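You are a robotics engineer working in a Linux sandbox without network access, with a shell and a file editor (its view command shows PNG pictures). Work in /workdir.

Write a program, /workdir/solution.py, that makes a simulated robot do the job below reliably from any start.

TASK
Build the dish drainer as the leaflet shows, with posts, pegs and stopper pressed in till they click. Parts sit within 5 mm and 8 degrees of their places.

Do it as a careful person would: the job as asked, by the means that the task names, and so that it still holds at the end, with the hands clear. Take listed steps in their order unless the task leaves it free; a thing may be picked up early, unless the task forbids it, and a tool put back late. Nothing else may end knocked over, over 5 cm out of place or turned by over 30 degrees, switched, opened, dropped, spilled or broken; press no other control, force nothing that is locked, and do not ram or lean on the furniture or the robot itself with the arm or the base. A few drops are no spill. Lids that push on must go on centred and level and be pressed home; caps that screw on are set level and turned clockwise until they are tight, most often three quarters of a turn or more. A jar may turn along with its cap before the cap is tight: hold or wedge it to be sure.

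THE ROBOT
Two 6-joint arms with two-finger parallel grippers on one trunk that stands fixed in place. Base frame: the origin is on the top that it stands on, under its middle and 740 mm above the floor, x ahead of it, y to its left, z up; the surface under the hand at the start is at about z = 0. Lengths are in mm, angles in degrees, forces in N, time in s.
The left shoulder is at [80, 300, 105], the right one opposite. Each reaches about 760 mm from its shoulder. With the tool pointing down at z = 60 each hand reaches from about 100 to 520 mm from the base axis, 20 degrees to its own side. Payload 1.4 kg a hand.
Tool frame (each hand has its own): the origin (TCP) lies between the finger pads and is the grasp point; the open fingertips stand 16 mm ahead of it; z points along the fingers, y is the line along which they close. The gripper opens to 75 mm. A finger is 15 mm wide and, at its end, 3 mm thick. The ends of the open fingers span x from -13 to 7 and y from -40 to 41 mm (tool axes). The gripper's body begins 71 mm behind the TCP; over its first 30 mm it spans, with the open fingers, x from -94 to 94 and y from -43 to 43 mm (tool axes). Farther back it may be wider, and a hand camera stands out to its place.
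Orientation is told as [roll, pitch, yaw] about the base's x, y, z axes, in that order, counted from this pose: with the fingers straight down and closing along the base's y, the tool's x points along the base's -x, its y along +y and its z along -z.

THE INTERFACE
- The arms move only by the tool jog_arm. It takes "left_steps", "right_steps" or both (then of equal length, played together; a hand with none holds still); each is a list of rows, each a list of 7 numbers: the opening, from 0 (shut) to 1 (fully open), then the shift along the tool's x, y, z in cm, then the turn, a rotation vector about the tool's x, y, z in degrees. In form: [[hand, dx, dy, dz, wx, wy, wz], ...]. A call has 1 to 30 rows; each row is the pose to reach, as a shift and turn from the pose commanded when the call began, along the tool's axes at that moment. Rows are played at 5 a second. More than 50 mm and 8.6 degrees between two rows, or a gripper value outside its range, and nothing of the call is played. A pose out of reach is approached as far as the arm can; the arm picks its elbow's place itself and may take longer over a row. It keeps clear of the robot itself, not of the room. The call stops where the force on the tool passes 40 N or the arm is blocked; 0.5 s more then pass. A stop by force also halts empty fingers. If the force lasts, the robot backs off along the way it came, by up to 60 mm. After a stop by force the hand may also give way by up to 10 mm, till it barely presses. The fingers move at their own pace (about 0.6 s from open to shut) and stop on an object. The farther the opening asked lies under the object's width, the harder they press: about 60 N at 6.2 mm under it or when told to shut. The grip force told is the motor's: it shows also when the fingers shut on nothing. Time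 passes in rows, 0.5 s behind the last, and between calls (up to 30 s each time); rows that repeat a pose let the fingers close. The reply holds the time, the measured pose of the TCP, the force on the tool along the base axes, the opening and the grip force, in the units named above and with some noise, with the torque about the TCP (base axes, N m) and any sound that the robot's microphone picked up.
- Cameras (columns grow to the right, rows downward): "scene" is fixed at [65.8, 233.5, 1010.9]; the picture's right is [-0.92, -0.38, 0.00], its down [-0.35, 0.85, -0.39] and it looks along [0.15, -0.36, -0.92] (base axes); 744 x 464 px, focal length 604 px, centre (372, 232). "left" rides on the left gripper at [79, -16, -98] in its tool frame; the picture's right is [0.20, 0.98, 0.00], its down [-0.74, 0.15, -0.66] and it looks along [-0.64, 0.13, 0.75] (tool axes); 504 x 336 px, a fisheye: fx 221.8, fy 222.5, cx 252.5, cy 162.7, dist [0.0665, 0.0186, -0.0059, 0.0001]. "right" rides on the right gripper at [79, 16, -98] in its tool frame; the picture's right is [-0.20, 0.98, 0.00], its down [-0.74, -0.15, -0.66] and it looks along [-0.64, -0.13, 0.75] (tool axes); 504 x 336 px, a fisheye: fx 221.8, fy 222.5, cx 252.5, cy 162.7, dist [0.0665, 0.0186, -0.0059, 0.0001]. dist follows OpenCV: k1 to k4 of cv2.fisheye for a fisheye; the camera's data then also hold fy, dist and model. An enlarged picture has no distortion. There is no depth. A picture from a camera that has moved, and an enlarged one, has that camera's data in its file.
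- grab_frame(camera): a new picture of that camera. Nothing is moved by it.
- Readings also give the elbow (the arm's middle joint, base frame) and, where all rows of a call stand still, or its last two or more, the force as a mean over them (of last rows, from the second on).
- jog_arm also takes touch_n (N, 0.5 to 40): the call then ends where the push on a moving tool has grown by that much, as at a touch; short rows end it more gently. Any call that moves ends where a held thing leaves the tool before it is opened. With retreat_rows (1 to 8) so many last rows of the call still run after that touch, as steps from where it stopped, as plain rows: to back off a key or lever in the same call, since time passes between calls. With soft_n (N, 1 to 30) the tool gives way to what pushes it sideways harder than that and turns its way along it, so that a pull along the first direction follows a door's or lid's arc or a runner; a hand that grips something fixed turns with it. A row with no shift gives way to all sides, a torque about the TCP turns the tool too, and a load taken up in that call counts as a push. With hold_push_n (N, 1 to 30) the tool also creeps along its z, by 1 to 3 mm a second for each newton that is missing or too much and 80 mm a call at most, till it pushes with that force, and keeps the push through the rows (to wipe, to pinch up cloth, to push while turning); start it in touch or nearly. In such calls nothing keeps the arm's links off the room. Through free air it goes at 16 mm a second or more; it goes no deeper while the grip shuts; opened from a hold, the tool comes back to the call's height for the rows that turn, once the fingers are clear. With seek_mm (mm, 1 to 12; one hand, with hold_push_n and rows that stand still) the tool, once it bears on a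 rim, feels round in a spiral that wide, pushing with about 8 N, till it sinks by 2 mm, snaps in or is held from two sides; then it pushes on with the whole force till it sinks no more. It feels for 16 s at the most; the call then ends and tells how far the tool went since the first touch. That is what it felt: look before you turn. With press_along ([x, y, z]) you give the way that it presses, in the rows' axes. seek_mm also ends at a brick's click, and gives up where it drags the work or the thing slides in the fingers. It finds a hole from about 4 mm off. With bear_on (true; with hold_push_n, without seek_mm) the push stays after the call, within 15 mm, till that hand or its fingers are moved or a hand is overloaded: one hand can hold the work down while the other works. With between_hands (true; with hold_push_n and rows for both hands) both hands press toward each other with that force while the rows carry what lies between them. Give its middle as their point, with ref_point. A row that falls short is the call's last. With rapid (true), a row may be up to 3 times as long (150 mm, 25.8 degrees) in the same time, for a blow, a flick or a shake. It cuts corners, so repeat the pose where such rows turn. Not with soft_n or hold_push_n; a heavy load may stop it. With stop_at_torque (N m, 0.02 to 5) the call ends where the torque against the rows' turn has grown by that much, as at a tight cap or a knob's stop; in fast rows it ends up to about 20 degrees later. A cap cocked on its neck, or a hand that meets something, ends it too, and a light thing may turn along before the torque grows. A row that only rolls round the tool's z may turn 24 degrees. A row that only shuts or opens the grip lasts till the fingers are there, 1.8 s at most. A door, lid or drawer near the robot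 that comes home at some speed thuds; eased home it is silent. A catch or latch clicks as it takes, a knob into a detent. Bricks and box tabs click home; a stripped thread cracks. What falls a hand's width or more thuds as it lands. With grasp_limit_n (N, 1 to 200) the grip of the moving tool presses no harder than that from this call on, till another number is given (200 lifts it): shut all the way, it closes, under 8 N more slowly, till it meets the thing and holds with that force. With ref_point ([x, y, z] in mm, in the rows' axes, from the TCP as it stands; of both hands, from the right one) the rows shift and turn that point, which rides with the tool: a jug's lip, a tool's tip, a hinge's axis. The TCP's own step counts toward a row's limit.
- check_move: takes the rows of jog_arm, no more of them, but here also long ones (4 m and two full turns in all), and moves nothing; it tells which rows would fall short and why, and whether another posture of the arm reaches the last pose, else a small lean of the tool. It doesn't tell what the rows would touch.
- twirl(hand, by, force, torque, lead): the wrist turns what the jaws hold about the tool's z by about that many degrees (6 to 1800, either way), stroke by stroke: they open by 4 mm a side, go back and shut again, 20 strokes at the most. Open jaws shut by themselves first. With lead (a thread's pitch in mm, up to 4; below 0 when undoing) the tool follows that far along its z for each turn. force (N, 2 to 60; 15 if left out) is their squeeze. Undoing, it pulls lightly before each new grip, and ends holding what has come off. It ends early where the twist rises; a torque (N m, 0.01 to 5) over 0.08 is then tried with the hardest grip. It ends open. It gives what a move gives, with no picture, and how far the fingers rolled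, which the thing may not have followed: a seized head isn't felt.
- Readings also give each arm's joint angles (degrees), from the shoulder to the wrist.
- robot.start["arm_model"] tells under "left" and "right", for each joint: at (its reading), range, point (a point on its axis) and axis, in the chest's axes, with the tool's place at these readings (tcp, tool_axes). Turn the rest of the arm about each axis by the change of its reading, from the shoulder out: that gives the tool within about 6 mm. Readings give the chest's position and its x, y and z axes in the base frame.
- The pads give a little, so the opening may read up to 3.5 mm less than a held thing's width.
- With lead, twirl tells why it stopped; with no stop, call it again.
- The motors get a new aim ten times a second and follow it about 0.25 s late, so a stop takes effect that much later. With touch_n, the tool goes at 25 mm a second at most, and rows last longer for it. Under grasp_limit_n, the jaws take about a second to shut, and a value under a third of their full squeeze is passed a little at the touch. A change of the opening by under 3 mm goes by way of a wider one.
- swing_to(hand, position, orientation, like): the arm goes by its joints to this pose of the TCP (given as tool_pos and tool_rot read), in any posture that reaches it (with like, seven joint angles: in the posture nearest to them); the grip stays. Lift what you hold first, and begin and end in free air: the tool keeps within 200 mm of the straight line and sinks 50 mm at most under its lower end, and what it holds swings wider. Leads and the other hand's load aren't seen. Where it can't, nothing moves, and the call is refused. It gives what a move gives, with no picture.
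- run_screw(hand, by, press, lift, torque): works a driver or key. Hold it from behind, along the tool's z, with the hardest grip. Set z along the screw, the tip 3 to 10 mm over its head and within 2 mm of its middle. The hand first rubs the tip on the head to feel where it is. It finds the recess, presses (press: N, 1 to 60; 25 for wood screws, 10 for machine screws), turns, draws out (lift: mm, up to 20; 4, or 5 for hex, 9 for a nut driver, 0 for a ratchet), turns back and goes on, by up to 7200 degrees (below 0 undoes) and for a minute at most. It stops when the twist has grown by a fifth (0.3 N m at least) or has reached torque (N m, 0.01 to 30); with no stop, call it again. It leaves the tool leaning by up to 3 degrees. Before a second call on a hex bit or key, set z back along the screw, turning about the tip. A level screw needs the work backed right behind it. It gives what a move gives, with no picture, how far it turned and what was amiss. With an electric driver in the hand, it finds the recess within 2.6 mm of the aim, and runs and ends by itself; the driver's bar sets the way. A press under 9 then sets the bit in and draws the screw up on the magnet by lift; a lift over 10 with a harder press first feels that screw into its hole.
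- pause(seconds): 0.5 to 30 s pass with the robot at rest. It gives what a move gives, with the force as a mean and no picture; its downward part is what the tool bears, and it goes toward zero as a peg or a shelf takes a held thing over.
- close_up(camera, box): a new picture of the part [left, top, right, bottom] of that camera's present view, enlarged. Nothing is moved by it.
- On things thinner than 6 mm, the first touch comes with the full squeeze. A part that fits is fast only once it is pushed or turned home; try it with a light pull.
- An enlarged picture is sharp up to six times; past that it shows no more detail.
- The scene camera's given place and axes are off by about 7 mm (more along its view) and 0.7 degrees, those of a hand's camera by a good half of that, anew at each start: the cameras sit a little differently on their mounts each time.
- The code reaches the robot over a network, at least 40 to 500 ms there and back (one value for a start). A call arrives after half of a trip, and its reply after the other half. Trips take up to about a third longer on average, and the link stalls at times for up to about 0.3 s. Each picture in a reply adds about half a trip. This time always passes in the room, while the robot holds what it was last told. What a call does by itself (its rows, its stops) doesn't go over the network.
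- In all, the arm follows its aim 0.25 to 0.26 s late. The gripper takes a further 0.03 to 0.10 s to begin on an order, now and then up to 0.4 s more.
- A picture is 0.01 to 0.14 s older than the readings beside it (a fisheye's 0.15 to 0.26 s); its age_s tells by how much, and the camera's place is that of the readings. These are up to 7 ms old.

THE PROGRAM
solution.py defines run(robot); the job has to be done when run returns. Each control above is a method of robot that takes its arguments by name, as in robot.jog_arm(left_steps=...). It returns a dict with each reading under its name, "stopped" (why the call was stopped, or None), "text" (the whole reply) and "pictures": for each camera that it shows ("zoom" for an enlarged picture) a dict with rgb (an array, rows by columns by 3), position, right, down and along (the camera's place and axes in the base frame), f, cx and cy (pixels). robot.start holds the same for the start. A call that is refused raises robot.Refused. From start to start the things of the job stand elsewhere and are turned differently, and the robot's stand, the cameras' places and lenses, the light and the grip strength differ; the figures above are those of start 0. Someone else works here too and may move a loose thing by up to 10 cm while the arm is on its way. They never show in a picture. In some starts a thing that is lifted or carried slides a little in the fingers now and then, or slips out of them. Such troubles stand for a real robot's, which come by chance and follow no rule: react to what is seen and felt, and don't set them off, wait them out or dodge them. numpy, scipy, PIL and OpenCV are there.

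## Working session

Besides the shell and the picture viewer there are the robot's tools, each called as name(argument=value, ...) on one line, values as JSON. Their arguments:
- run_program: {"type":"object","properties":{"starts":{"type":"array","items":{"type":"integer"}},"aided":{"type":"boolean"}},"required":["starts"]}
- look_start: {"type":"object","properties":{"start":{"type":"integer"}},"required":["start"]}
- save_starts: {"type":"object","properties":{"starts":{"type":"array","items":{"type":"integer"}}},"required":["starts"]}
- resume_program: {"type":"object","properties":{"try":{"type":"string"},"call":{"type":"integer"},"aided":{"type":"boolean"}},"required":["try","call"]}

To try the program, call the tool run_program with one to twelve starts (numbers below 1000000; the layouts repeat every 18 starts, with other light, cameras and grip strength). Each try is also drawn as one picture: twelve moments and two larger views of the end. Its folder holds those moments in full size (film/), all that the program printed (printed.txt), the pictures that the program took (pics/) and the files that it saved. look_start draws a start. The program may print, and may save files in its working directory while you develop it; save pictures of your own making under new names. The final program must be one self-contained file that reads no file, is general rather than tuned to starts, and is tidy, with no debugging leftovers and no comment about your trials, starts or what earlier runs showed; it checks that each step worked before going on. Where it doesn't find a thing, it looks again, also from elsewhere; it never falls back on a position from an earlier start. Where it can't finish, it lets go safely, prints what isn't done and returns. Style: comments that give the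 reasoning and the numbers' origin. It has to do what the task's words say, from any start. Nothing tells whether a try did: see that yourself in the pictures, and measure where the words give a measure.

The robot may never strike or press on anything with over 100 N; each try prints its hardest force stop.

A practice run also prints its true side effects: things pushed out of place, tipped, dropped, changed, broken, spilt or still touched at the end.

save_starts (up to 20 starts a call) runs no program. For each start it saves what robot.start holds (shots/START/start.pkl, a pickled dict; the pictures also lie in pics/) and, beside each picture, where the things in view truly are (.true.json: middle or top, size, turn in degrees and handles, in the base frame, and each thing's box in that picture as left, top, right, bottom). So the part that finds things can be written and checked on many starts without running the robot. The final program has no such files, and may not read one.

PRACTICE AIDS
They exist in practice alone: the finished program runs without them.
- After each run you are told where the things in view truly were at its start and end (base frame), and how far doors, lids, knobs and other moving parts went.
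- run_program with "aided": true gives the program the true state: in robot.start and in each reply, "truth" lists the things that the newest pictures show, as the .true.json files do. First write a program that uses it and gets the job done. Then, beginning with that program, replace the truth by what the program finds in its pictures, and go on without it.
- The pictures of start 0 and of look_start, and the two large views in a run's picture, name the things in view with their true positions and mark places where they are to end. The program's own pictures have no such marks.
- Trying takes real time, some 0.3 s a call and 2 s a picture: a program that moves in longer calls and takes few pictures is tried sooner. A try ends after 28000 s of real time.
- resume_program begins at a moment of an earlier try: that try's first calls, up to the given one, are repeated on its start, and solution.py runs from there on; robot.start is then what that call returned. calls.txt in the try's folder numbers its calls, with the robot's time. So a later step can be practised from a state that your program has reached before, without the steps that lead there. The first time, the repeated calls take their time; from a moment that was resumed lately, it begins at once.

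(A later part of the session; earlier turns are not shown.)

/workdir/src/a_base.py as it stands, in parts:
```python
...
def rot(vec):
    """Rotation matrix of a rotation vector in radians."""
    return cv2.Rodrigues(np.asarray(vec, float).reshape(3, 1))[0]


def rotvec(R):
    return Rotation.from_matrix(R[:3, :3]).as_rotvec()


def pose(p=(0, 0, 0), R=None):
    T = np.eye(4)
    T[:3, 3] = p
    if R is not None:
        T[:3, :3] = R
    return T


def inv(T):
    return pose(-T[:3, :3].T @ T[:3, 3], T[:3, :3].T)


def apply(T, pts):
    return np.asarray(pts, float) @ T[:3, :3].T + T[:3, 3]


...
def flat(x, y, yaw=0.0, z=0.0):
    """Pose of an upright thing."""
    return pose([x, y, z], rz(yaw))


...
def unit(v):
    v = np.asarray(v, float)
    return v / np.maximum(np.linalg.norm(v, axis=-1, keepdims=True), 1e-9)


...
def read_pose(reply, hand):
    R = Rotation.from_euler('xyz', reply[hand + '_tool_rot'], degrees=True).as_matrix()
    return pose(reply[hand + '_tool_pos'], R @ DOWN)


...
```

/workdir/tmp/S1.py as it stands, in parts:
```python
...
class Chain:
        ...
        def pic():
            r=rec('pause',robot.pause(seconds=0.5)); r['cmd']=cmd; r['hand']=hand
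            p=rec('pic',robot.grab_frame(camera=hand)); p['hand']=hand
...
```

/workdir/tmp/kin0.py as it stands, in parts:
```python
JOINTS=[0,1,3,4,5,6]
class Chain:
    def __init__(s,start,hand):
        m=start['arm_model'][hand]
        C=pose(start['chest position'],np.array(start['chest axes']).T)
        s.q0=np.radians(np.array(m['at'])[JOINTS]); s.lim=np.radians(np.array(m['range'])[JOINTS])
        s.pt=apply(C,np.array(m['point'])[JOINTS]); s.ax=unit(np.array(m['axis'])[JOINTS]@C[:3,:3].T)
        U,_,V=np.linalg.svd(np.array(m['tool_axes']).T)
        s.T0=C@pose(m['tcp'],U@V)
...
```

View /workdir/tmp/a.png

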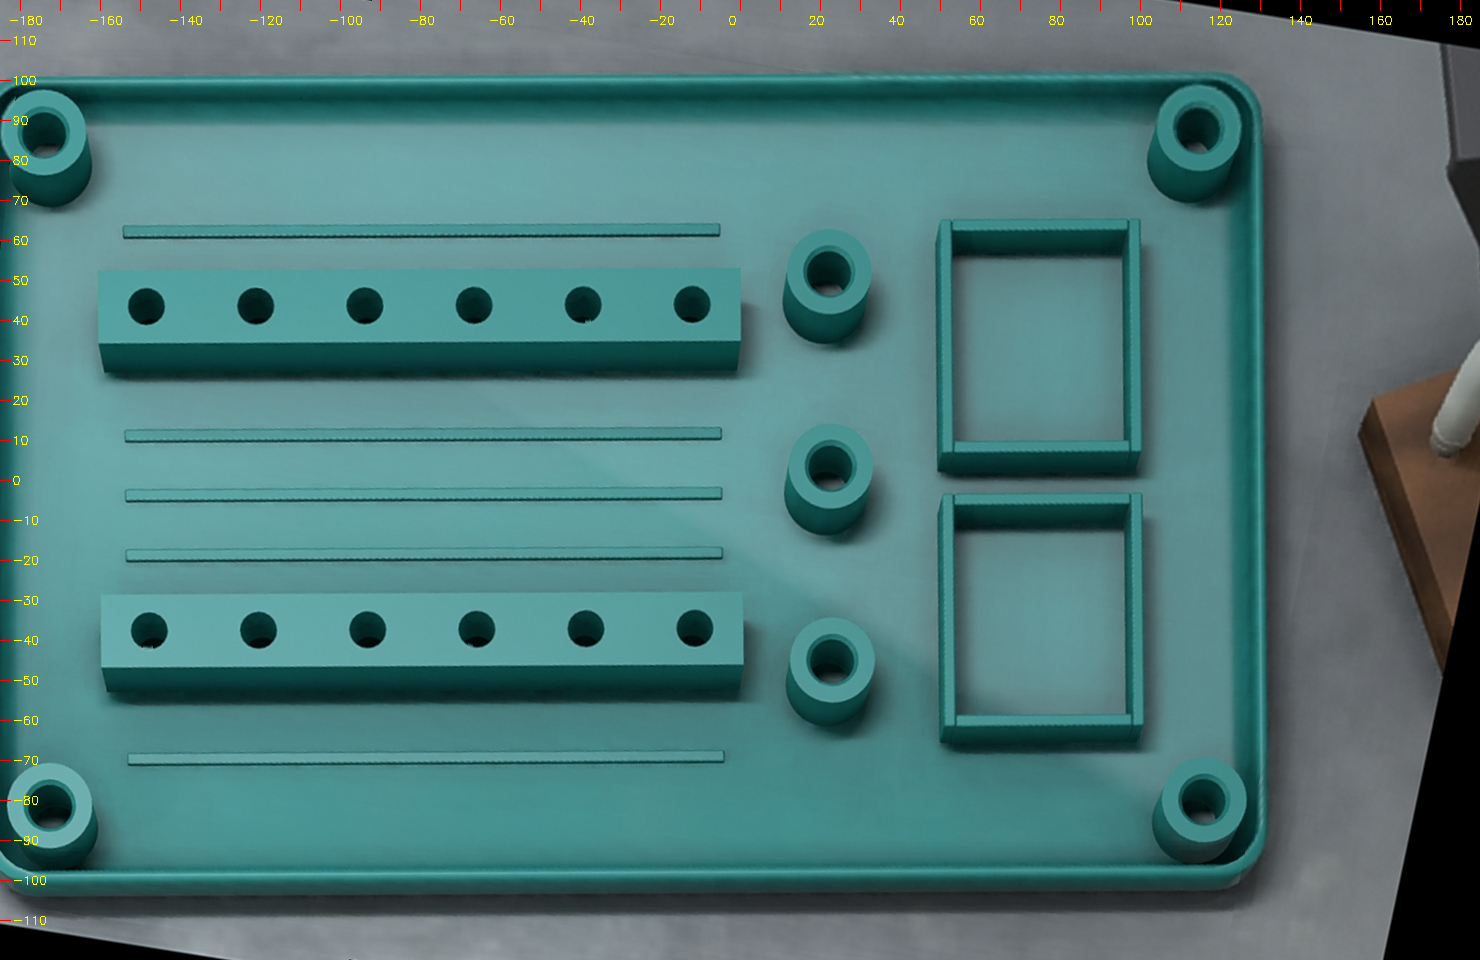

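View /workdir/tmp/b.png

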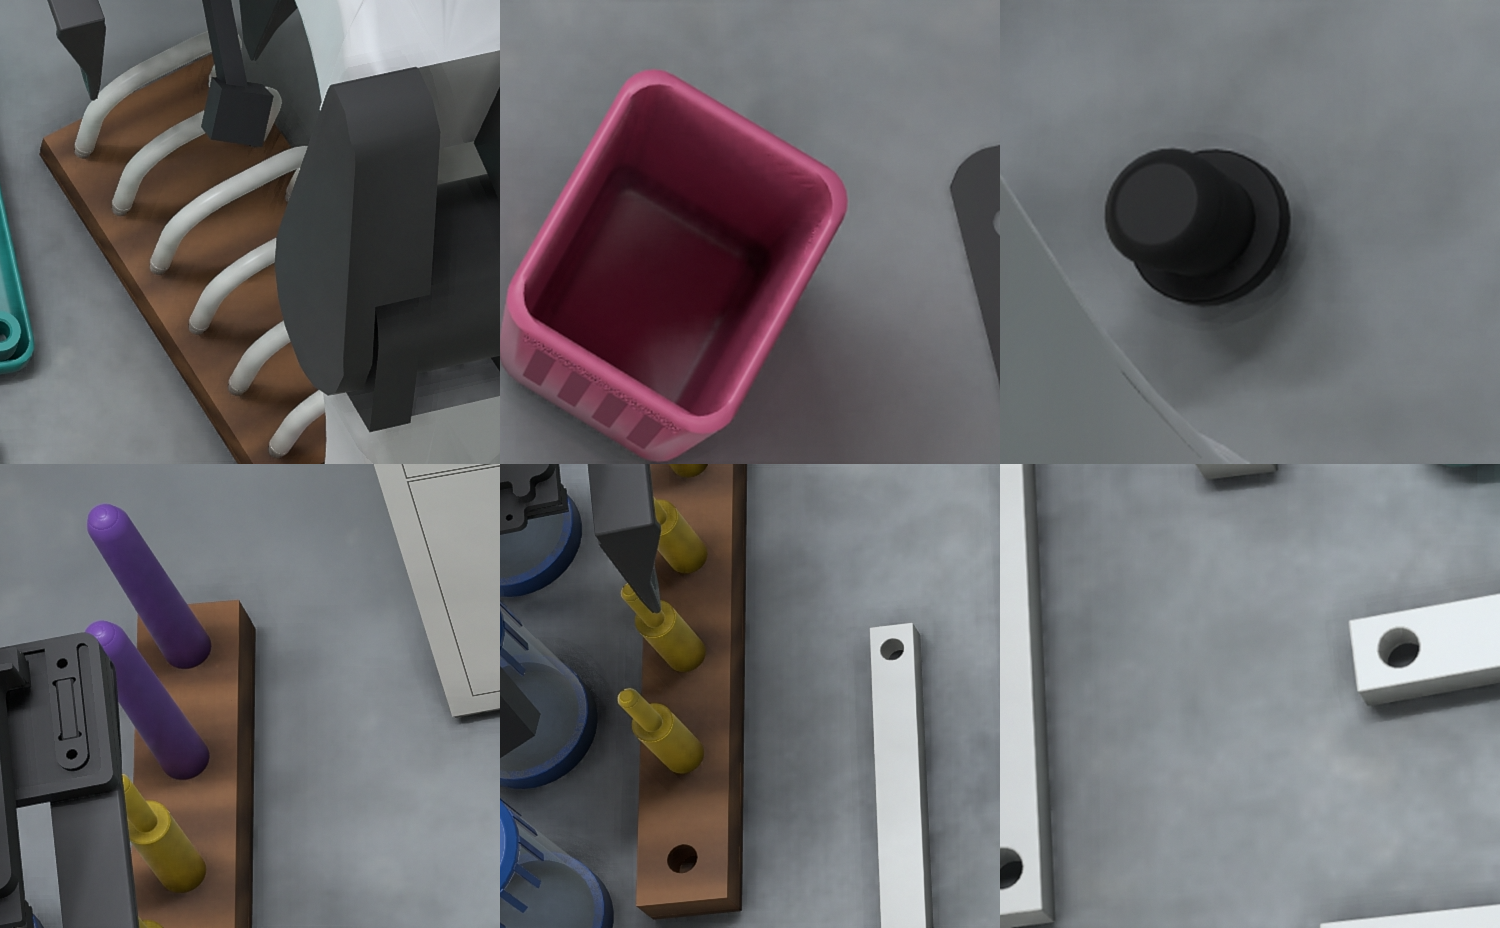

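```bash
cd /workdir; cat > src/b_vision.py <<'E'


# ---------------------------------------------------------------- pictures

def soft(x, lo, hi):
    """0 at lo, 1 at hi."""
    return np.clip((x - lo) / (hi - lo), 0, 1)


class View:
    """One picture with its lens. Colours are scaled so that the grey table is about 1, 1, 1."""

    def __init__(self, pic, gain=None):
        self.f = np.array([pic['f'], pic.get('fy', pic['f'])])
        self.c = np.array([pic['cx'], pic['cy']]) - 0.5  # arrays count from a pixel's middle
        self.dist = pic.get('dist') if pic.get('model') == 'fisheye' else None
        U, _, V = np.linalg.svd(np.array([pic['right'], pic['down'], pic['along']], float).T)
        self.given = pose(pic['position'], U @ V)
        self.rgb = np.asarray(pic['rgb'])
        self.h, self.w = self.rgb.shape[:2]
        img = cv2.GaussianBlur(self.rgb.astype(np.float32), (0, 0), 0.6)
        self.gain = self.grey_of(img) if gain is None else gain
        self.img = (img / self.gain).astype(np.float32)
        self.valid = cv2.erode((self.rgb.max(2) > 2).astype(np.uint8) | (self.dist is None),
                               np.ones((1, 1), np.uint8)) > 0
        self.maps = {}

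    @staticmethod
    def grey_of(img):
        px = img[::3, ::3].reshape(-1, 3)
        px = px[px.min(1) > 25]
        grey = np.ones(3)
        for spread in (0.3, 0.15, 0.08):
            rel = px / grey
            near = px[np.ptp(rel, axis=1) < spread * rel.max(1)]
            if len(near) < 50:
                break
            near = near[near.sum(1) >= np.percentile(near.sum(1), 50)]
            grey = np.median(near / near.mean(1, keepdims=True), 0)
            level = np.percentile(near.mean(1), 35)
        return (grey * level).astype(np.float32)

    def project(self, P):
        P = np.asarray(P, float)
        if self.dist is None:
            return P[..., :2] / np.maximum(P[..., 2:], 1.0) * self.f + self.c
        r = np.maximum(np.hypot(P[..., 0], P[..., 1]), 1e-9)
        th = np.minimum(np.arctan2(r, P[..., 2]), 1.5)
        bent = th * np.polyval(list(self.dist[::-1]) + [1.0], th * th)
        return P[..., :2] * (bent / r)[..., None] * self.f + self.c

    def rays(self, uv):
        xy = (np.asarray(uv, float) - self.c) / self.f
        if self.dist is None:
            return unit(np.concatenate([xy, np.ones_like(xy[..., :1])], -1))
        bent = np.maximum(np.linalg.norm(xy, axis=-1, keepdims=True), 1e-9)
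        th = bent.copy()
        for _ in range(8):
            th = bent / np.polyval(list(self.dist[::-1]) + [1.0], th * th)
        return np.concatenate([xy / bent * np.sin(th), np.cos(th)], -1)

    def inside(self, uv, margin=3):
        ok = ((uv[..., 0] > margin) & (uv[..., 0] < self.w - 1 - margin)
              & (uv[..., 1] > margin) & (uv[..., 1] < self.h - 1 - margin))
        if self.dist is not None:  # the fisheye's image circle ends short of the corners
            ok &= np.linalg.norm(uv - self.c, axis=-1) < 0.5 * self.w - margin - 2
        return ok

    def colour(self, name):
        """How much each pixel looks like that material, 0 to 1."""
        if name not in self.maps:
            self.maps[name] = colour_score(self.img, name).astype(np.float32)
        return self.maps[name]


def colour_score(c, name):
    r, g, b = c[..., 0], c[..., 1], c[..., 2]
    top = np.maximum(np.maximum(r, g), b) + 0.05
    low = np.minimum(np.minimum(r, g), b)
    if name == 'teal':
        return soft((np.minimum(g, b) - r) / top, 0.12, 0.25) * soft((b - g) / top, 0.2, 0.1)
    if name == 'yellow':
        return soft((np.minimum(r, g) - b) / top, 0.25, 0.42) * soft((r - g) / top, 0.3, 0.2)
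    if name == 'purple':
        return soft((b - g) / top, 0.18, 0.35) * soft((r - g) / top, 0.03, 0.12) * soft((b - r) / top, 0.0, 0.1)
    if name == 'pink':
        return soft((r - g) / top, 0.15, 0.32) * soft((b - g) / top, 0.0, 0.07) * soft((r - b) / top, 0.0, 0.1)
    if name == 'wood':
        return (soft((r - b) / top, 0.15, 0.3) * soft((g - b) / top, 0.0, 0.07)
                * soft((r - g) / top, 0.1, 0.2) * soft((r - g) / top, 0.6, 0.5))
    if name == 'white':
        return soft(low, 0.6, 1.1) * soft(1 - low / top, 0.35, 0.2)
    if name == 'black':
        return soft(top, 0.8, 0.55) * soft(top - low, 0.3, 0.2)
    raise ValueError(name)


# For each kind of edge: the material on its inner side, and the mix of r, g, b that is larger
# there than outside. A linear mix puts the steepest point of a blurred edge at the true edge.
EDGE_KINDS = {
    'teal': ('teal', (-1.0, 0.5, 0.5)), 'teal top': ('teal', (0.4, 0.4, 0.4)),
    'yellow': ('yellow', (0.6, 0.4, -1.0)), 'purple': ('purple', (0.4, -1.2, 0.8)),
    'pink': ('pink', (1.0, -1.0, 0.0)), 'pink top': ('pink', (0.3, 0.5, 0.4)),
    'wood': ('wood', (1.5, 0.0, -1.5)), 'white': ('white', (0.5, 0.1, 0.4)),
    'black': ('black', (-0.33, -0.33, -0.33)),
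}


def look_up(img, uv):
    uv = np.asarray(uv, np.float32)
    flat_uv = uv.reshape(uv.shape[0], -1, 2)
    out = cv2.remap(img, flat_uv, None, cv2.INTER_LINEAR, borderMode=cv2.BORDER_REPLICATE)
    return out.reshape(uv.shape[:-1] + img.shape[2:])


# ---------------------------------------------------------------- shapes

def ring(r, z, n=32, at=(0, 0)):
    a = np.arange(n) * 2 * np.pi / n
    return np.stack([at[0] + r * np.cos(a), at[1] + r * np.sin(a), np.full(n, float(z))], 1)


def oblong(hx, hy, z, corner=0.0, at=(0, 0)):
    """Counter-clockwise rectangle with rounded corners."""
    pts = []
    for k, (sx, sy) in enumerate(((1, 1), (-1, 1), (-1, -1), (1, -1))):
        for a in (np.linspace(0, np.pi / 2, 5) if corner else [0]):
            pts.append([at[0] + sx * (hx - corner) + corner * np.cos(a + k * np.pi / 2),
                        at[1] + sy * (hy - corner) + corner * np.sin(a + k * np.pi / 2), z])
    return np.array(pts, float)


def turned(*profile):
    """Convex turned piece from (radius, height) pairs."""
    return np.vstack([ring(r, z) for r, z in profile])


def block(hx, hy, z0, z1, at=(0, 0)):
    return np.vstack([oblong(hx, hy, z0, at=at), oblong(hx, hy, z1, at=at)])


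def along_loop(loop, step):
    """Points and tangents, evenly spread round a closed polygon."""
    seg = np.roll(loop, -1, 0) - loop
    ends = np.cumsum(np.linalg.norm(seg, axis=1))
    n = max(int(ends[-1] / step), 6)
    s = (np.arange(n) + 0.5) * ends[-1] / n
    i = np.searchsorted(ends, s)
    tangent = unit(seg[i])
    return loop[i] + seg[i] - tangent * (ends[i] - s)[:, None], tangent


class Shape:
    """A thing's look: convex pieces, whose outline is used, and sharp edges of faces that look up.

    A face loop runs counter-clockwise round a face, clockwise round a hole in it.
    """

    def __init__(self, colour, pieces, faces=(), outline=True, low=False):
        self.colour, self.pieces, self.faces = colour, list(pieces), list(faces)
        self.outline, self.low = outline, low


class Body:
    """Shapes at their poses, seen as one rigid thing."""

    def __init__(self, *members):
        self.members = [(m, np.eye(4)) if isinstance(m, Shape) else m for m in members]


def outline_of(piece, T):
    """The corners of a convex piece that form its outline, seen from the origin of T's frame."""
    P = apply(T, piece)
    mid = unit(unit(P).mean(0))
    depth = P @ mid
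    if depth.min() < 1.0:
        return None
    a = unit(np.cross(mid, [0.3, 0.9, 0.1]))
    xy = np.stack([P @ a, P @ np.cross(mid, a)], 1) / depth[:, None]
    return piece[cv2.convexHull(xy.astype(np.float32), returnPoints=False)[:, 0]]


def edge_points(view, body, T, others=(), blocked=None, spacing=3.5, most=900):
    """The visible edge points of `body` at camera-frame pose T: places, tangents and kinds.

    All pieces, also those of `others` (shape, pose), are painted far to near to tell what is hidden.
    """
    items = [(s, T @ L, L) for s, L in body.members] + [(s, S, None) for s, S in others]
    paint, X, tan, kind, owner, sharp = [], [], [], [], [], []
    for k, (shape, S, L) in enumerate(items):
        scale = view.f[0] / max(np.linalg.norm(S[:3, 3]), 60.0)
        loops = []
        for piece in shape.pieces:
            loop = outline_of(piece, S)
            if loop is None:
                continue
            dense = np.linspace(loop, np.roll(loop, -1, 0), 8 if np.ptp(loop) > 40 else 1, False, axis=1)
            far = np.linalg.norm(apply(S, piece.mean(0))) + (1e4 if shape.low else 0)
            paint.append((far, k + 1, view.project(apply(S, dense.reshape(-1, 3)))))
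            if shape.outline:
                loops.append((loop, shape.colour, False))
        if L is None:
            continue
        eye = inv(S)[:3, 3]
        loops += [(loop[::-1], name, True) for loop, name in shape.faces if eye[2] > loop[0, 2] + 5]
        for loop, name, is_face in loops:
            p, t = along_loop(loop, spacing / scale)
            X.append(apply(L, p))
            tan.append(t @ L[:3, :3].T)
            kind += [name] * len(p)
            owner += [k + 1] * len(p)
            sharp += [is_face] * len(p)
    if not X:
        return np.zeros((0, 3)), np.zeros((0, 3)), np.array([], str)
    ids = np.zeros((view.h, view.w), np.uint8)
    for _, k, uv in sorted(paint, key=lambda item: -item[0]):
        cv2.fillPoly(ids, [np.round(np.clip(uv, -4000, 4000) * 16).astype(np.int32)], k, shift=4)
    if blocked is not None:
        ids[blocked] = 255
    X, tan, kind, owner, sharp = np.vstack(X), np.vstack(tan), np.array(kind), np.array(owner), np.array(sharp)
    uv, normal = edge_pixels(view, T, X, tan)
    ok = view.inside(uv) & (apply(T, X)[:, 2] > 5)

    def id_at(offset):
        px = np.round(uv + offset * normal).astype(int)
        return ids[np.clip(px[:, 1], 0, view.h - 1), np.clip(px[:, 0], 0, view.w - 1)]

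    inner, outer = id_at(-1.5), id_at(2.2)
    colours = np.array([''] + [s.colour for s, _, _ in items] + [''] * (255 - len(items)))
    ok &= (inner == owner) & (outer != 255)
    ok &= np.where(sharp, (outer == owner) | (outer == 0) | (colours[outer] == 'teal'),
                   colours[outer] != colours[owner])
    keep = np.flatnonzero(ok)
    if len(keep) > most:
        keep = keep[np.linspace(0, len(keep) - 1, most).astype(int)]
    return X[keep], tan[keep], kind[keep]


def edge_pixels(view, T, X, tan):
    """Pixels and outward normals; loops run clockwise in the picture, so outward is to the left."""
    uv = view.project(apply(T, X))
    d = unit(view.project(apply(T, X + 0.2 * tan)) - uv)
    return uv, np.stack([d[:, 1], -d[:, 0]], 1)


def nudged(T, x):
    """T after a shift x[:3] and a turn x[3:] along its own axes."""
    return T @ pose(x[:3], rot(x[3:]))


def twist(A, B):
    """The nudge that takes A to B."""
    D = inv(A) @ B
    return np.r_[D[:3, 3], rotvec(D)]


def adjoint(T):
    """Maps a small motion along the axes of T's own frame to the frame that T is given in."""
    R, p = T[:3, :3], T[:3, 3]
    A = np.zeros((6, 6))
    A[:3, :3] = A[3:, 3:] = R
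    A[:3, 3:] = np.cross(p, R.T).T
    return A


def spread(shift, turn, at=None):
    """Covariance of a pose that is unsure by `shift` (mm) and `turn` (degrees) in the frame `at`."""
    C = np.diag(np.r_[np.broadcast_to(shift, 3), np.radians(np.broadcast_to(turn, 3))] ** 2)
    return C if at is None else adjoint(at) @ C @ adjoint(at).T


def pixel_rates(view, T, X):
    """How each point's pixel moves with a nudge of T: points by 2 by 6."""
    uv = view.project(apply(T, X))
    steps = np.diag([0.01] * 3 + [1e-4] * 3)
    return np.stack([(view.project(apply(nudged(T, s), X)) - uv) / s.sum() for s in steps], -1)


def find_edges(view, uv, normal, kind, reach):
    """Along each normal, the offset to the best edge of its kind, and that edge's strength."""
    s = np.arange(-reach - 2.5, reach + 2.51, 0.5)
    line = uv[:, None] + s[None, :, None] * normal[:, None]
    side = np.stack([-normal[:, 1], normal[:, 0]], 1)[:, None]
    c = sum(look_up(view.img, line + k * side) for k in (-0.8, 0, 0.8)) / 3
    slope = np.zeros((len(uv), len(s) - 8))
    right = np.zeros_like(slope)
    for name in set(kind):
        m = kind == name
        colour, mix = EDGE_KINDS[name]
        level = c[m] @ np.array(mix, np.float32)
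        slope[m] = level[:, 3:-5] - level[:, 5:-3]
        score = colour_score(c[m], colour)
        right[m] = np.maximum(score[:, :-8], score[:, 1:-7])
        if name == 'teal top':  # beyond it lies more of the tray or a hole
            right[m] *= np.maximum(score, soft(c[m].max(-1), 0.45, 0.3))[:, 8:]
    s = s[4:-4]
    peak = (slope[:, 1:-1] >= slope[:, :-2]) & (slope[:, 1:-1] > slope[:, 2:])
    power = np.where(peak, slope[:, 1:-1], 0) * right[:, 1:-1]
    best = np.argmax(np.sqrt(np.maximum(power, 0)) * np.exp(-0.5 * (s[1:-1] / reach) ** 2), 1)
    rows = np.arange(len(uv))
    a, b, d = (slope[rows, best + k] for k in range(3))
    offset = s[best + 1] + 0.25 * (a - d) / np.minimum(a - 2 * b + d, -1e-6)
    return np.clip(offset, -reach, reach), power[rows, best]


class Fit:
    """A body's pose in the camera's frame, what the picture alone tells of it, and how well it matched."""

    def __init__(self, T, info=None, cov=None, share=0.0, count=0):
        self.T, self.info, self.cov, self.share, self.count = T, info, cov, share, count


def refine(view, body, T, prior, cov, others=(), blocked=None, reaches=(6, 4, 2.5, 2, 2)):
    """Pulls the model's edges onto the picture's, held by the prior pose and its covariance."""
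    hold = np.linalg.inv(cov + 1e-12 * np.eye(6))
    px = max(view.f[0] / 450, 1.0) if view.dist is None else 1.0
    for k, reach in enumerate(reaches):
        if k % 2 == 0:
            X, tan, kind = edge_points(view, body, T, others, blocked)
        if len(X) < 8:
            return Fit(T)
        uv, normal = edge_pixels(view, T, X, tan)
        offset, power = find_edges(view, uv, normal, kind, reach * px)
        J = np.einsum('ni,nij->nj', normal, pixel_rates(view, T, X))
        trust = soft(power, 0.015, 0.07)
        back, x = twist(T, prior), np.zeros(6)
        for scale in (0.6, 0.35, 0.22):
            miss = offset - J @ x
            # Neighbouring points share their errors, so each counts as 0.7 px of noise.
            w = trust / (1 + (miss / (scale * reach * px)) ** 2) ** 2 / (0.7 * px) ** 2
            info = J.T @ (J * w[:, None])
            x = np.linalg.solve(info + hold, J.T @ (w * offset) + hold @ back)
        T = nudged(T, x)
    hit = (np.abs(offset - J @ x) < 0.9 * px) & (trust > 0.3)
    return Fit(T, info, np.linalg.inv(info + hold), float(hit.mean()), int(hit.sum()))


def guesses(view, body, prior, cov, others=(), blocked=None, keep=4):
    """Likely poses: random draws from the prior, scored on blurred edges and drawn again more narrowly."""
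    X, tan, kind = edge_points(view, body, prior, others, blocked, most=260)
    if len(X) < 8:
        return []
    rng = np.random.default_rng(1)
    uv, normal = edge_pixels(view, prior, X, tan)
    J = pixel_rates(view, prior, X)
    root = np.linalg.cholesky(cov + 1e-12 * np.eye(6))
    moves = J @ root
    metric = np.einsum('nij,nik->jk', moves, moves) / len(X)
    sizes, axes = np.linalg.eigh(metric)
    z, width = rng.normal(size=(1500, 6)) * 1.2, math.sqrt(sizes[-1])
    seen = np.ones((view.h, view.w), np.float32) if blocked is None else (~blocked).astype(np.float32)
    for blur in np.geomspace(max(width / 3.5, 1.5), 1.2, 3):
        at = uv + (z @ moves.reshape(-1, 6).T).reshape(len(z), -1, 2)
        score = -0.004 * len(X) * (z ** 2).sum(1)
        for name in set(kind):
            m = kind == name
            colour, mix = EDGE_KINDS[name]
            level = view.img @ np.array(mix, np.float32)
            if name == colour and name not in ('white', 'black'):
                level = 0.5 * view.colour(colour)
            level = cv2.GaussianBlur(level, (0, 0), blur)
            there = cv2.GaussianBlur(view.colour(colour) * seen, (0, 0), blur)
            step = blur * normal[m]
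            drop = look_up(level, at[:, m] - step) - look_up(level, at[:, m] + step)
            score += (np.tanh(drop / 0.15) * look_up(there, at[:, m] - step) * view.inside(at[:, m], 0)).sum(1)
        ranked, best = z[np.argsort(-score)[:300]], []
        while len(ranked) and len(best) < 12:
            best.append(ranked[0])
            d = ranked - ranked[0]
            ranked = ranked[np.einsum('ni,ij,nj->n', d, metric, d) > (2 * blur) ** 2]
        jitter = axes * np.minimum(0.7, 0.8 * blur / np.sqrt(np.maximum(sizes, 1e-9)))
        z = np.repeat(best, 80, 0)
        z += rng.normal(size=z.shape) @ jitter.T * (np.arange(len(z)) % 80 > 0)[:, None]
    return [nudged(prior, root @ b) for b in best[:keep]]


def locate(view, body, prior, cov, others=(), blocked=None):
    """The best fit of a body near its prior pose."""
    hold = np.linalg.inv(cov + 1e-12 * np.eye(6))
    fits = [refine(view, body, T, prior, cov, others, blocked)
            for T in [prior] + guesses(view, body, prior, cov, others, blocked)]

    def merit(fit):
        x = twist(prior, fit.T)
        return fit.count * (0.5 + fit.share) - 0.7 * x @ hold @ x

    return max(fits, key=merit)
E
cat > tmp/dev.py <<'E'
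import pickle,os,sys,glob,json
np.set_printoptions(precision=2,suppress=True,linewidth=200)
def overlay(view,body,T,others=(),blocked=None,s=2,img=None,col=None):
    X,tan,kind=edge_points(view,body,T,others,blocked)
    if img is None: img=cv2.resize(view.rgb,None,fx=s,fy=s,interpolation=cv2.INTER_CUBIC)
    if len(X)==0: return img
    uv,n=edge_pixels(view,T,X,tan); off,p=find_edges(view,uv,n,kind,2)
    for a,o,pp in zip(uv,off,p):
        c=col or ((0,255,0) if abs(o)<0.9 and pp>0.03 else (255,0,0))
        cv2.circle(img,tuple(np.round(((a+0.5)*s-0.5)*16).astype(int)),12,c,-1,cv2.LINE_AA,4)
    return img
def sheet(ims,cols,path='tmp/a.png'):
    h=max(i.shape[0] for i in ims);w=max(i.shape[1] for i in ims);rows=-(-len(ims)//cols)
    o=np.zeros((h*rows,w*cols,3),np.uint8)
    for k,i in enumerate(ims): o[k//cols*h:k//cols*h+i.shape[0],k%cols*w:k%cols*w+i.shape[1]]=i
    cv2.imwrite(path,o[...,::-1])
E
cat > tmp/an3.py <<'E'
exec(open('src/a_base.py').read()+open('src/b_vision.py').read()+open('tmp/kin0.py').read()+open('tmp/dev.py').read())
import time
log=pickle.load(open('runs/005_start8/log.pkl','rb'))
P0=dict(zb=21,zs=20,zp=13,zr=13,u0=-120,du=27.5,hv=41,rh=4.5,s0=-132,s1=29.5,sw=9,ub=52,vb=49.3,rb=10.5,rc=6.3,uc=105,vc=34.5,pu=25,pv=29.2,pw=2.5,zk=21,ro=0)
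def tray(p):
    F=[]
    for sv in(-1,1):
        F.append(oblong((p['s1']-p['s0'])/2,p['sw'],p['zs'],at=((p['s1']+p['s0'])/2,sv*p['hv'])))
        F+=[ring(p['rh'],p['zs'],at=(p['u0']+i*p['du'],sv*p['hv']))[::-1] for i in range(6)]
        F.append(oblong(p['pu'],p['pv'],p['zp'],at=(p['uc'],sv*p['vc'])))
        F.append(oblong(p['pu']-p['pw'],p['pv']-p['pw'],p['zp'],at=(p['uc'],sv*p['vc']))[::-1])
    for at,z in [((a*145,b*85),p['zk']) for a in(-1,1) for b in(-1,1)]+[((p['ub'],b*p['vb']),p['zb']) for b in(-1,0,1)]:
        F+=[ring(p['rb'],z,at=at),ring(p['rc'],z,at=at)[::-1]]
    return Shape('teal',[np.vstack([oblong(159,99,0,12),oblong(160+p['ro'],100+p['ro'],p['zr'],13)])],[(f,'teal top') for f in F],low=True)
if __name__=='__main__':
    B=Body(tray(P0)); W=flat(412,-67,-92); ims=[];res=[]
    for i,(t,r) in enumerate(log):
        if t!='pic': continue
        h=r['hand'];v=View(r['pictures'][h]); rd=log[i-1][1]
        T0=inv(v.given)@W; t0=time.time()
        blk=cv2.dilate(cv2.morphologyEx((v.colour('black')>0.5).astype(np.uint8),cv2.MORPH_OPEN,np.ones((15,15))),np.ones((9,9)))>0
        f=locate(v,B,T0,spread(6,3,inv(W)@read_pose(rd,h)),blocked=blk)
        C=W@inv(f.T); M=inv(read_pose(rd,h))@v.given; Tt=C@inv(M); Tr=read_pose(rd,h)
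        print(h[0],'%.2f %3d'%(f.share,f.count),Tt[:3,3]-Tr[:3,3],np.degrees(rotvec(Tt@inv(Tr))),np.array(rd[h+'_joint angles'])[JOINTS].round(),'%.1f'%(time.time()-t0))
        res.append((h,rd,r['pictures'][h],f.T,blk,f.share))
        ims.append(overlay(v,B,f.T,blocked=blk,s=1.5))
    pickle.dump(res,open('tmp/res5.pkl','wb'))
    sheet([ims[k] for k in(0,5,9,30)],2)
E
python3 tmp/an3.py
```

```text
r 0.61 510 [-0.32 -3.   -2.77] [-3.16  1.27  4.16] [ 26.  25.  84.  72. 104.  97.] 0.3
r 0.55 377 [ 1.96 -6.23 -4.08] [-4.1   0.    2.45] [32. 31. 67. 64. 88. -8.] 0.3
r 0.85 383 [ 0.66 -2.14 -2.94] [-2.48  2.01  3.78] [ 16.  24.  75.  81. 102.  92.] 0.2
r 0.62 495 [ 0.91 -7.08  0.03] [-2.82 -0.25  3.64] [42. 39. 56. 81. 93. 38.] 0.3
r 0.71 405 [ 1.31 -8.69 -5.48] [-1.78 -0.72  3.65] [ 27.  10.  96.  66.  86. -27.] 0.2
r 0.62 455 [ 3.26 -8.05 -1.24] [-2.24  0.18  3.47] [ 31.  31.  75.  69.  86. -41.] 0.2
r 0.70 402 [ 7.12 -6.9   2.72] [-2.49  1.47  3.82] [ 40.  28.  71.  81.  88. -60.] 0.2
r 0.64 523 [ 0.37 -5.49 -1.51] [-2.34  1.19  3.91] [25. 31. 69. 78. 91. 29.] 0.3
r 0.68 431 [-0.2  -2.12 -2.83] [-3.29  1.6   3.82] [ 23.  29.  72.  78. 105.  82.] 0.2
r 0.72 400 [ 0.91 -4.23 -4.27] [-2.77  1.38  3.69] [18. 28. 70. 82. 92. 82.] 0.2
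r 0.64 431 [ 3.13 -6.6  -3.25] [-2.68  0.22  3.95] [27. 30. 70. 85. 86. 47.] 0.2
r 0.62 410 [ 2.83 -5.16 -2.48] [-2.78  0.5   3.71] [ 27.  28.  80.  71.  90. -14.] 0.2
r 0.73 362 [ 9.98 -6.7   5.43] [-3.68  2.27  3.52] [ 40.  33.  59.  84.  86. -59.] 0.3
r 0.59 286 [ 4.2  -5.4  -0.71] [-3.12  0.57  3.69] [ 35.  37.  60.  81.  87. -54.] 0.2
r 0.59 326 [ 5.5  -6.23 -2.23] [-4.01  1.46  3.48] [ 38.  48.  48.  75.  74. -60.] 0.3
r 0.66 348 [ 3.93 -4.79 -3.28] [-2.74  1.    3.47] [ 20.  29.  66.  81.  75. -77.] 0.2
r 0.67 424 [ 6.32 -6.18  1.7 ] [-2.64  1.79  4.05] [ 33.  24.  77.  80.  90. -68.] 0.2
r 0.62 401 [ 0.56 -6.17 -3.69] [-3.23  0.81  3.82] [ 30.  28.  69.  83. 102.  90.] 0.2
r 0.79 380 [ 0.45 -3.59 -2.62] [-2.68  1.88  3.76] [ 18.  20.  83.  79. 103.  96.] 0.2
r 0.60 376 [ 1.78 -5.81 -4.43] [-3.48 -0.12  3.8 ] [39. 39. 62. 79. 90. 70.] 0.2
r 0.59 423 [ 0.77 -6.23 -4.42] [-3.12  0.43  3.73] [31. 35. 60. 84. 93. 67.] 0.3
r 0.61 330 [ 0.87 -6.11 -3.17] [-2.64  1.92  3.1 ] [18. 22. 79. 65. 95. 17.] 0.2
r 0.64 371 [ 5.17 -7.66 -0.93] [-2.28 -0.3   3.58] [ 37.  24.  87.  69.  90. -26.] 0.2
r 0.67 415 [ 4.32 -7.46 -0.1 ] [-2.47  0.91  3.72] [ 33.  22.  83.  69.  78. -66.] 0.2
r 0.71 440 [ 5.14 -6.68  1.01] [-2.34  1.37  3.95] [ 32.  19.  82.  76.  84. -67.] 0.2
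r 0.57 452 [ 0.59 -6.76 -0.04] [-3.25 -0.07  3.36] [ 46.  38.  60.  74. 104.  62.] 0.2
r 0.66 553 [ 1.77 -6.61 -0.54] [-2.31  0.67  3.66] [25. 35. 67. 78. 90. 26.] 0.2
r 0.66 549 [ 1.38 -6.37 -0.86] [-2.27  0.88  3.77] [25. 35. 66. 78. 90. 26.] 0.2
l 0.61 358 [-1.27 -1.01 -0.16] [ 0.55 -1.18  1.09] [ 44.  31.  70.  68.  74. -54.] 0.2
l 0.56 420 [-3.45 -1.9   2.32] [ 0.05 -0.72  0.46] [36. 31. 76. 61. 90. -1.] 0.2
l 0.53 240 [-2.4   1.27  2.29] [-1.93 -1.62  0.17] [ 38.  31.  70.  77. 103.  81.] 0.2
l 0.57 440 [-2.3  -0.94  4.66] [ 1.15 -0.58  1.05] [46. 44. 44. 71. 90. -2.] 0.2
l 0.59 380 [-4.54 -2.72  5.44] [ 1.06 -0.6   0.9 ] [40. 22. 80. 65. 90. -3.] 0.2
l 0.68 339 [-3.15  2.74  6.54] [ 0.91 -2.38  1.23] [ 40.  40.  49.  83.  77. -58.] 0.2
l 0.60 437 [-5.66 -2.53  5.33] [ 0.91 -0.54  0.68] [38. 30. 78. 62. 99. 40.] 0.2
l 0.53 332 [-3.41 -2.82  2.11] [-0.04 -0.73  0.61] [36. 35. 68. 65. 99. 40.] 0.2
l 0.61 448 [-3.94 -1.93  3.55] [ 0.99 -1.43  1.15] [40. 31. 65. 68. 89. -4.] 0.2
l 0.64 508 [-2.99 -3.57  5.65] [ 1.   -1.01  0.62] [37. 56. 32. 85. 95. 40.] 0.3
l 0.59 359 [-3.71 -1.47  1.78] [ 0.49 -2.13  1.05] [ 48.  45.  44.  83.  89. -11.] 0.2
l 0.58 296 [-2.43  0.3   1.22] [ 0.62 -1.14  0.52] [ 43.  27.  79.  66.  77. -55.] 0.2
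```

View /workdir/tmp/a.png

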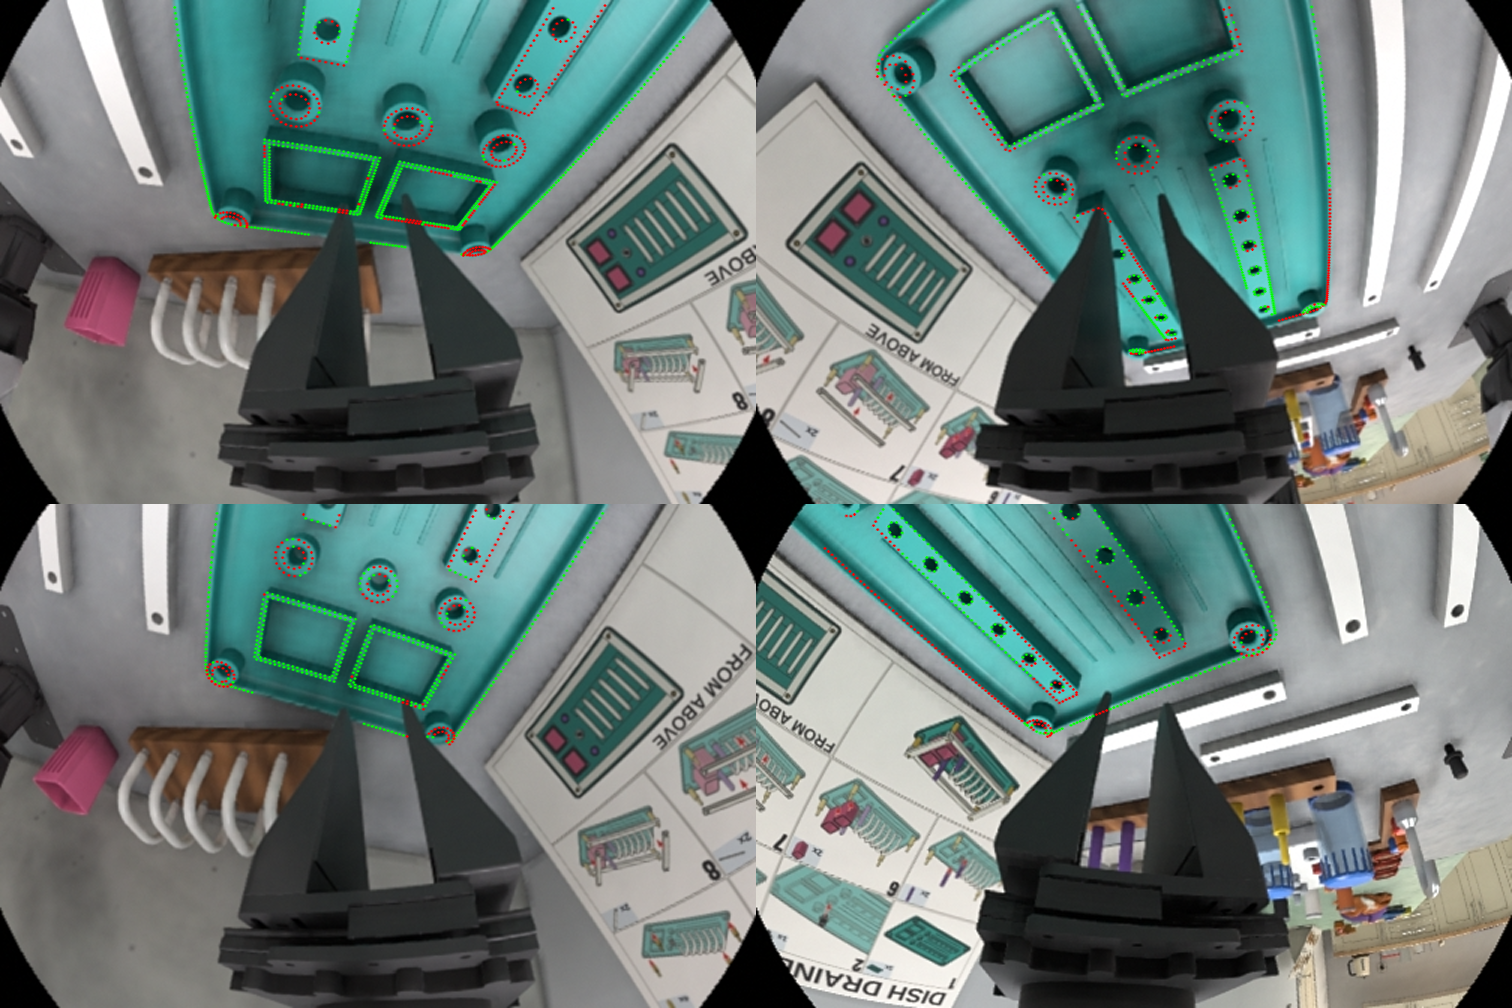

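```bash
cd /workdir; cat >> tmp/dev.py <<'E'
from scipy.spatial import cKDTree
def fit_params(build,P,free,obs,iters=(6,5,4,3,2,2,2),cov=None,verbose=True):
    """obs: list of dict(view,T,blocked,others?,cov?)"""
    P=dict(P)
    for reach in iters:
        B=build(P); Bs=[build({**P,k:P[k]+0.2}) for k in free]
        H=np.eye(len(free))*0.05; g=np.zeros(len(free)); keep=[]; hits=[]
        for o in obs:
            v=o['view'];T=o['T']; px=max(v.f[0]/450,1.0) if v.dist is None else 1.0
            X,tan,kind=edge_points(v,B,T,o.get('others',()),o.get('blocked'),most=3000)
            if len(X)<10: continue
            uv,n=edge_pixels(v,T,X,tan); off,pw=find_edges(v,uv,n,kind,reach*px)
            J=np.einsum('ni,nij->nj',n,pixel_rates(v,T,X))
            def dist(Bk):
                X2,t2,k2=edge_points(v,Bk,T,(),None,spacing=0.8,most=10**6)
                u2,n2=edge_pixels(v,T,X2,t2)
                d,i=cKDTree(np.c_[u2,n2*4]).query(np.c_[uv,n*4])
                return ((u2[i]-uv)*n2[i]).sum(1),d
            d0,_=dist(B); D=[dist(Bk) for Bk in Bs]
            K=np.stack([(d-d0)/0.2 for d,_ in D],1); bad=np.max([e for _,e in D],0)>2.5*px+0.5
            w=soft(pw,0.015,0.07)/(1+(off/(0.4*reach*px))**2)**2/px**2*~bad*o.get('w',1)
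            c=o.get('cov',spread(30,10)); hold=np.linalg.inv(c+1e-12*np.eye(6)); back=twist(T,o.get('prior',T))
            A=np.linalg.inv(J.T@(J*w[:,None])+hold); Bm=J.T@(K*w[:,None]); b=J.T@(w*off)+hold@back
            H+=K.T@(K*w[:,None])-Bm.T@A@Bm; g+=K.T@(w*off)-Bm.T@A@b; keep.append((o,A,Bm,b))
            hits.append([(np.abs(off)<0.9*px).mean(),np.sqrt((w*off**2).sum()/w.sum())/px])
        dp=np.linalg.solve(H,g)
        for o,A,Bm,b in keep: o['T']=nudged(o['T'],A@(b-Bm@dp))
        for k,d in zip(free,dp): P[k]+=d
        if verbose: print(reach,np.mean(hits,0),np.abs(dp).max())
    sd=np.sqrt(np.diag(np.linalg.inv(H)))
    print(' '.join('%s=%.2f(%.2f)'%(k,P[k],s) for k,s in zip(free,sd)))
    return P
E
cat > tmp/an4.py <<'E'
__name__='x'
exec(open('tmp/an3.py').read())
res=pickle.load(open('tmp/res5.pkl','rb'))
obs=[dict(view=View(p),T=T,blocked=b) for h,rd,p,T,b,s in res]
P0.update(zs=19,zp=11,zr=11)
def build(p):
    return Body(tray(p))
for o in obs: o['T']=refine(o['view'],build(P0),o['T'],o['T'],spread(10,5),blocked=o['blocked']).T
free=[k for k in P0 if k!='zk']
P=fit_params(build,P0,free,obs[::2],iters=(7,7,6,5,4,3,2,2))
ims=[]
for k,o in enumerate(obs):
    f=refine(o['view'],build(P),o['T'],o['T'],spread(10,5),blocked=o['blocked']); o['T']=f.T
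    res[k]=res[k][:3]+(f.T,res[k][4],f.share)
print([round(r[5],2) for r in res])
pickle.dump(res,open('tmp/res5b.pkl','wb')); pickle.dump(P,open('tmp/P.pkl','wb'))
sheet([overlay(o['view'],build(P),o['T'],blocked=o['blocked'],s=3)[:520] for o in(obs[0],obs[3])],1)
E
time python3 tmp/an4.py
```

```text
7 [0.64 0.87] 3.3844006799542115
7 [0.77 0.65] 2.298884123016628
6 [0.91 0.38] 0.5231951929653818
5 [0.92 0.32] 0.06125644421410184
4 [0.93 0.29] 0.040965909883635056
3 [0.93 0.27] 0.0292596952638752
2 [0.93 0.23] 0.039676319076464885
2 [0.93 0.23] 0.021603564575752868
zb=21.34(0.13) zs=21.49(0.11) zp=17.22(0.12) zr=16.23(0.11) u0=-119.51(0.13) du=27.35(0.03) hv=40.76(0.04) rh=4.22(0.03) s0=-131.75(0.21) s1=29.46(0.13) sw=9.25(0.03) ub=51.71(0.09) vb=48.93(0.07) rb=10.66(0.04) rc=5.52(0.05) uc=105.43(0.08) vc=34.65(0.04) pu=25.33(0.04) pv=29.49(0.04) pw=2.94(0.04) ro=1.85(0.08)
[0.84, 0.85, 0.97, 0.84, 0.9, 0.88, 0.94, 0.86, 0.88, 0.95, 0.85, 0.91, 0.96, 0.95, 0.88, 0.93, 0.95, 0.87, 0.92, 0.89, 0.86, 0.87, 0.87, 0.96, 0.94, 0.82, 0.86, 0.87, 0.92, 0.83, 0.87, 0.86, 0.79, 0.94, 0.87, 0.83, 0.88, 0.9, 0.87, 0.87]
real	0m21.697s
user	0m21.561s
sys	0m0.209s
```

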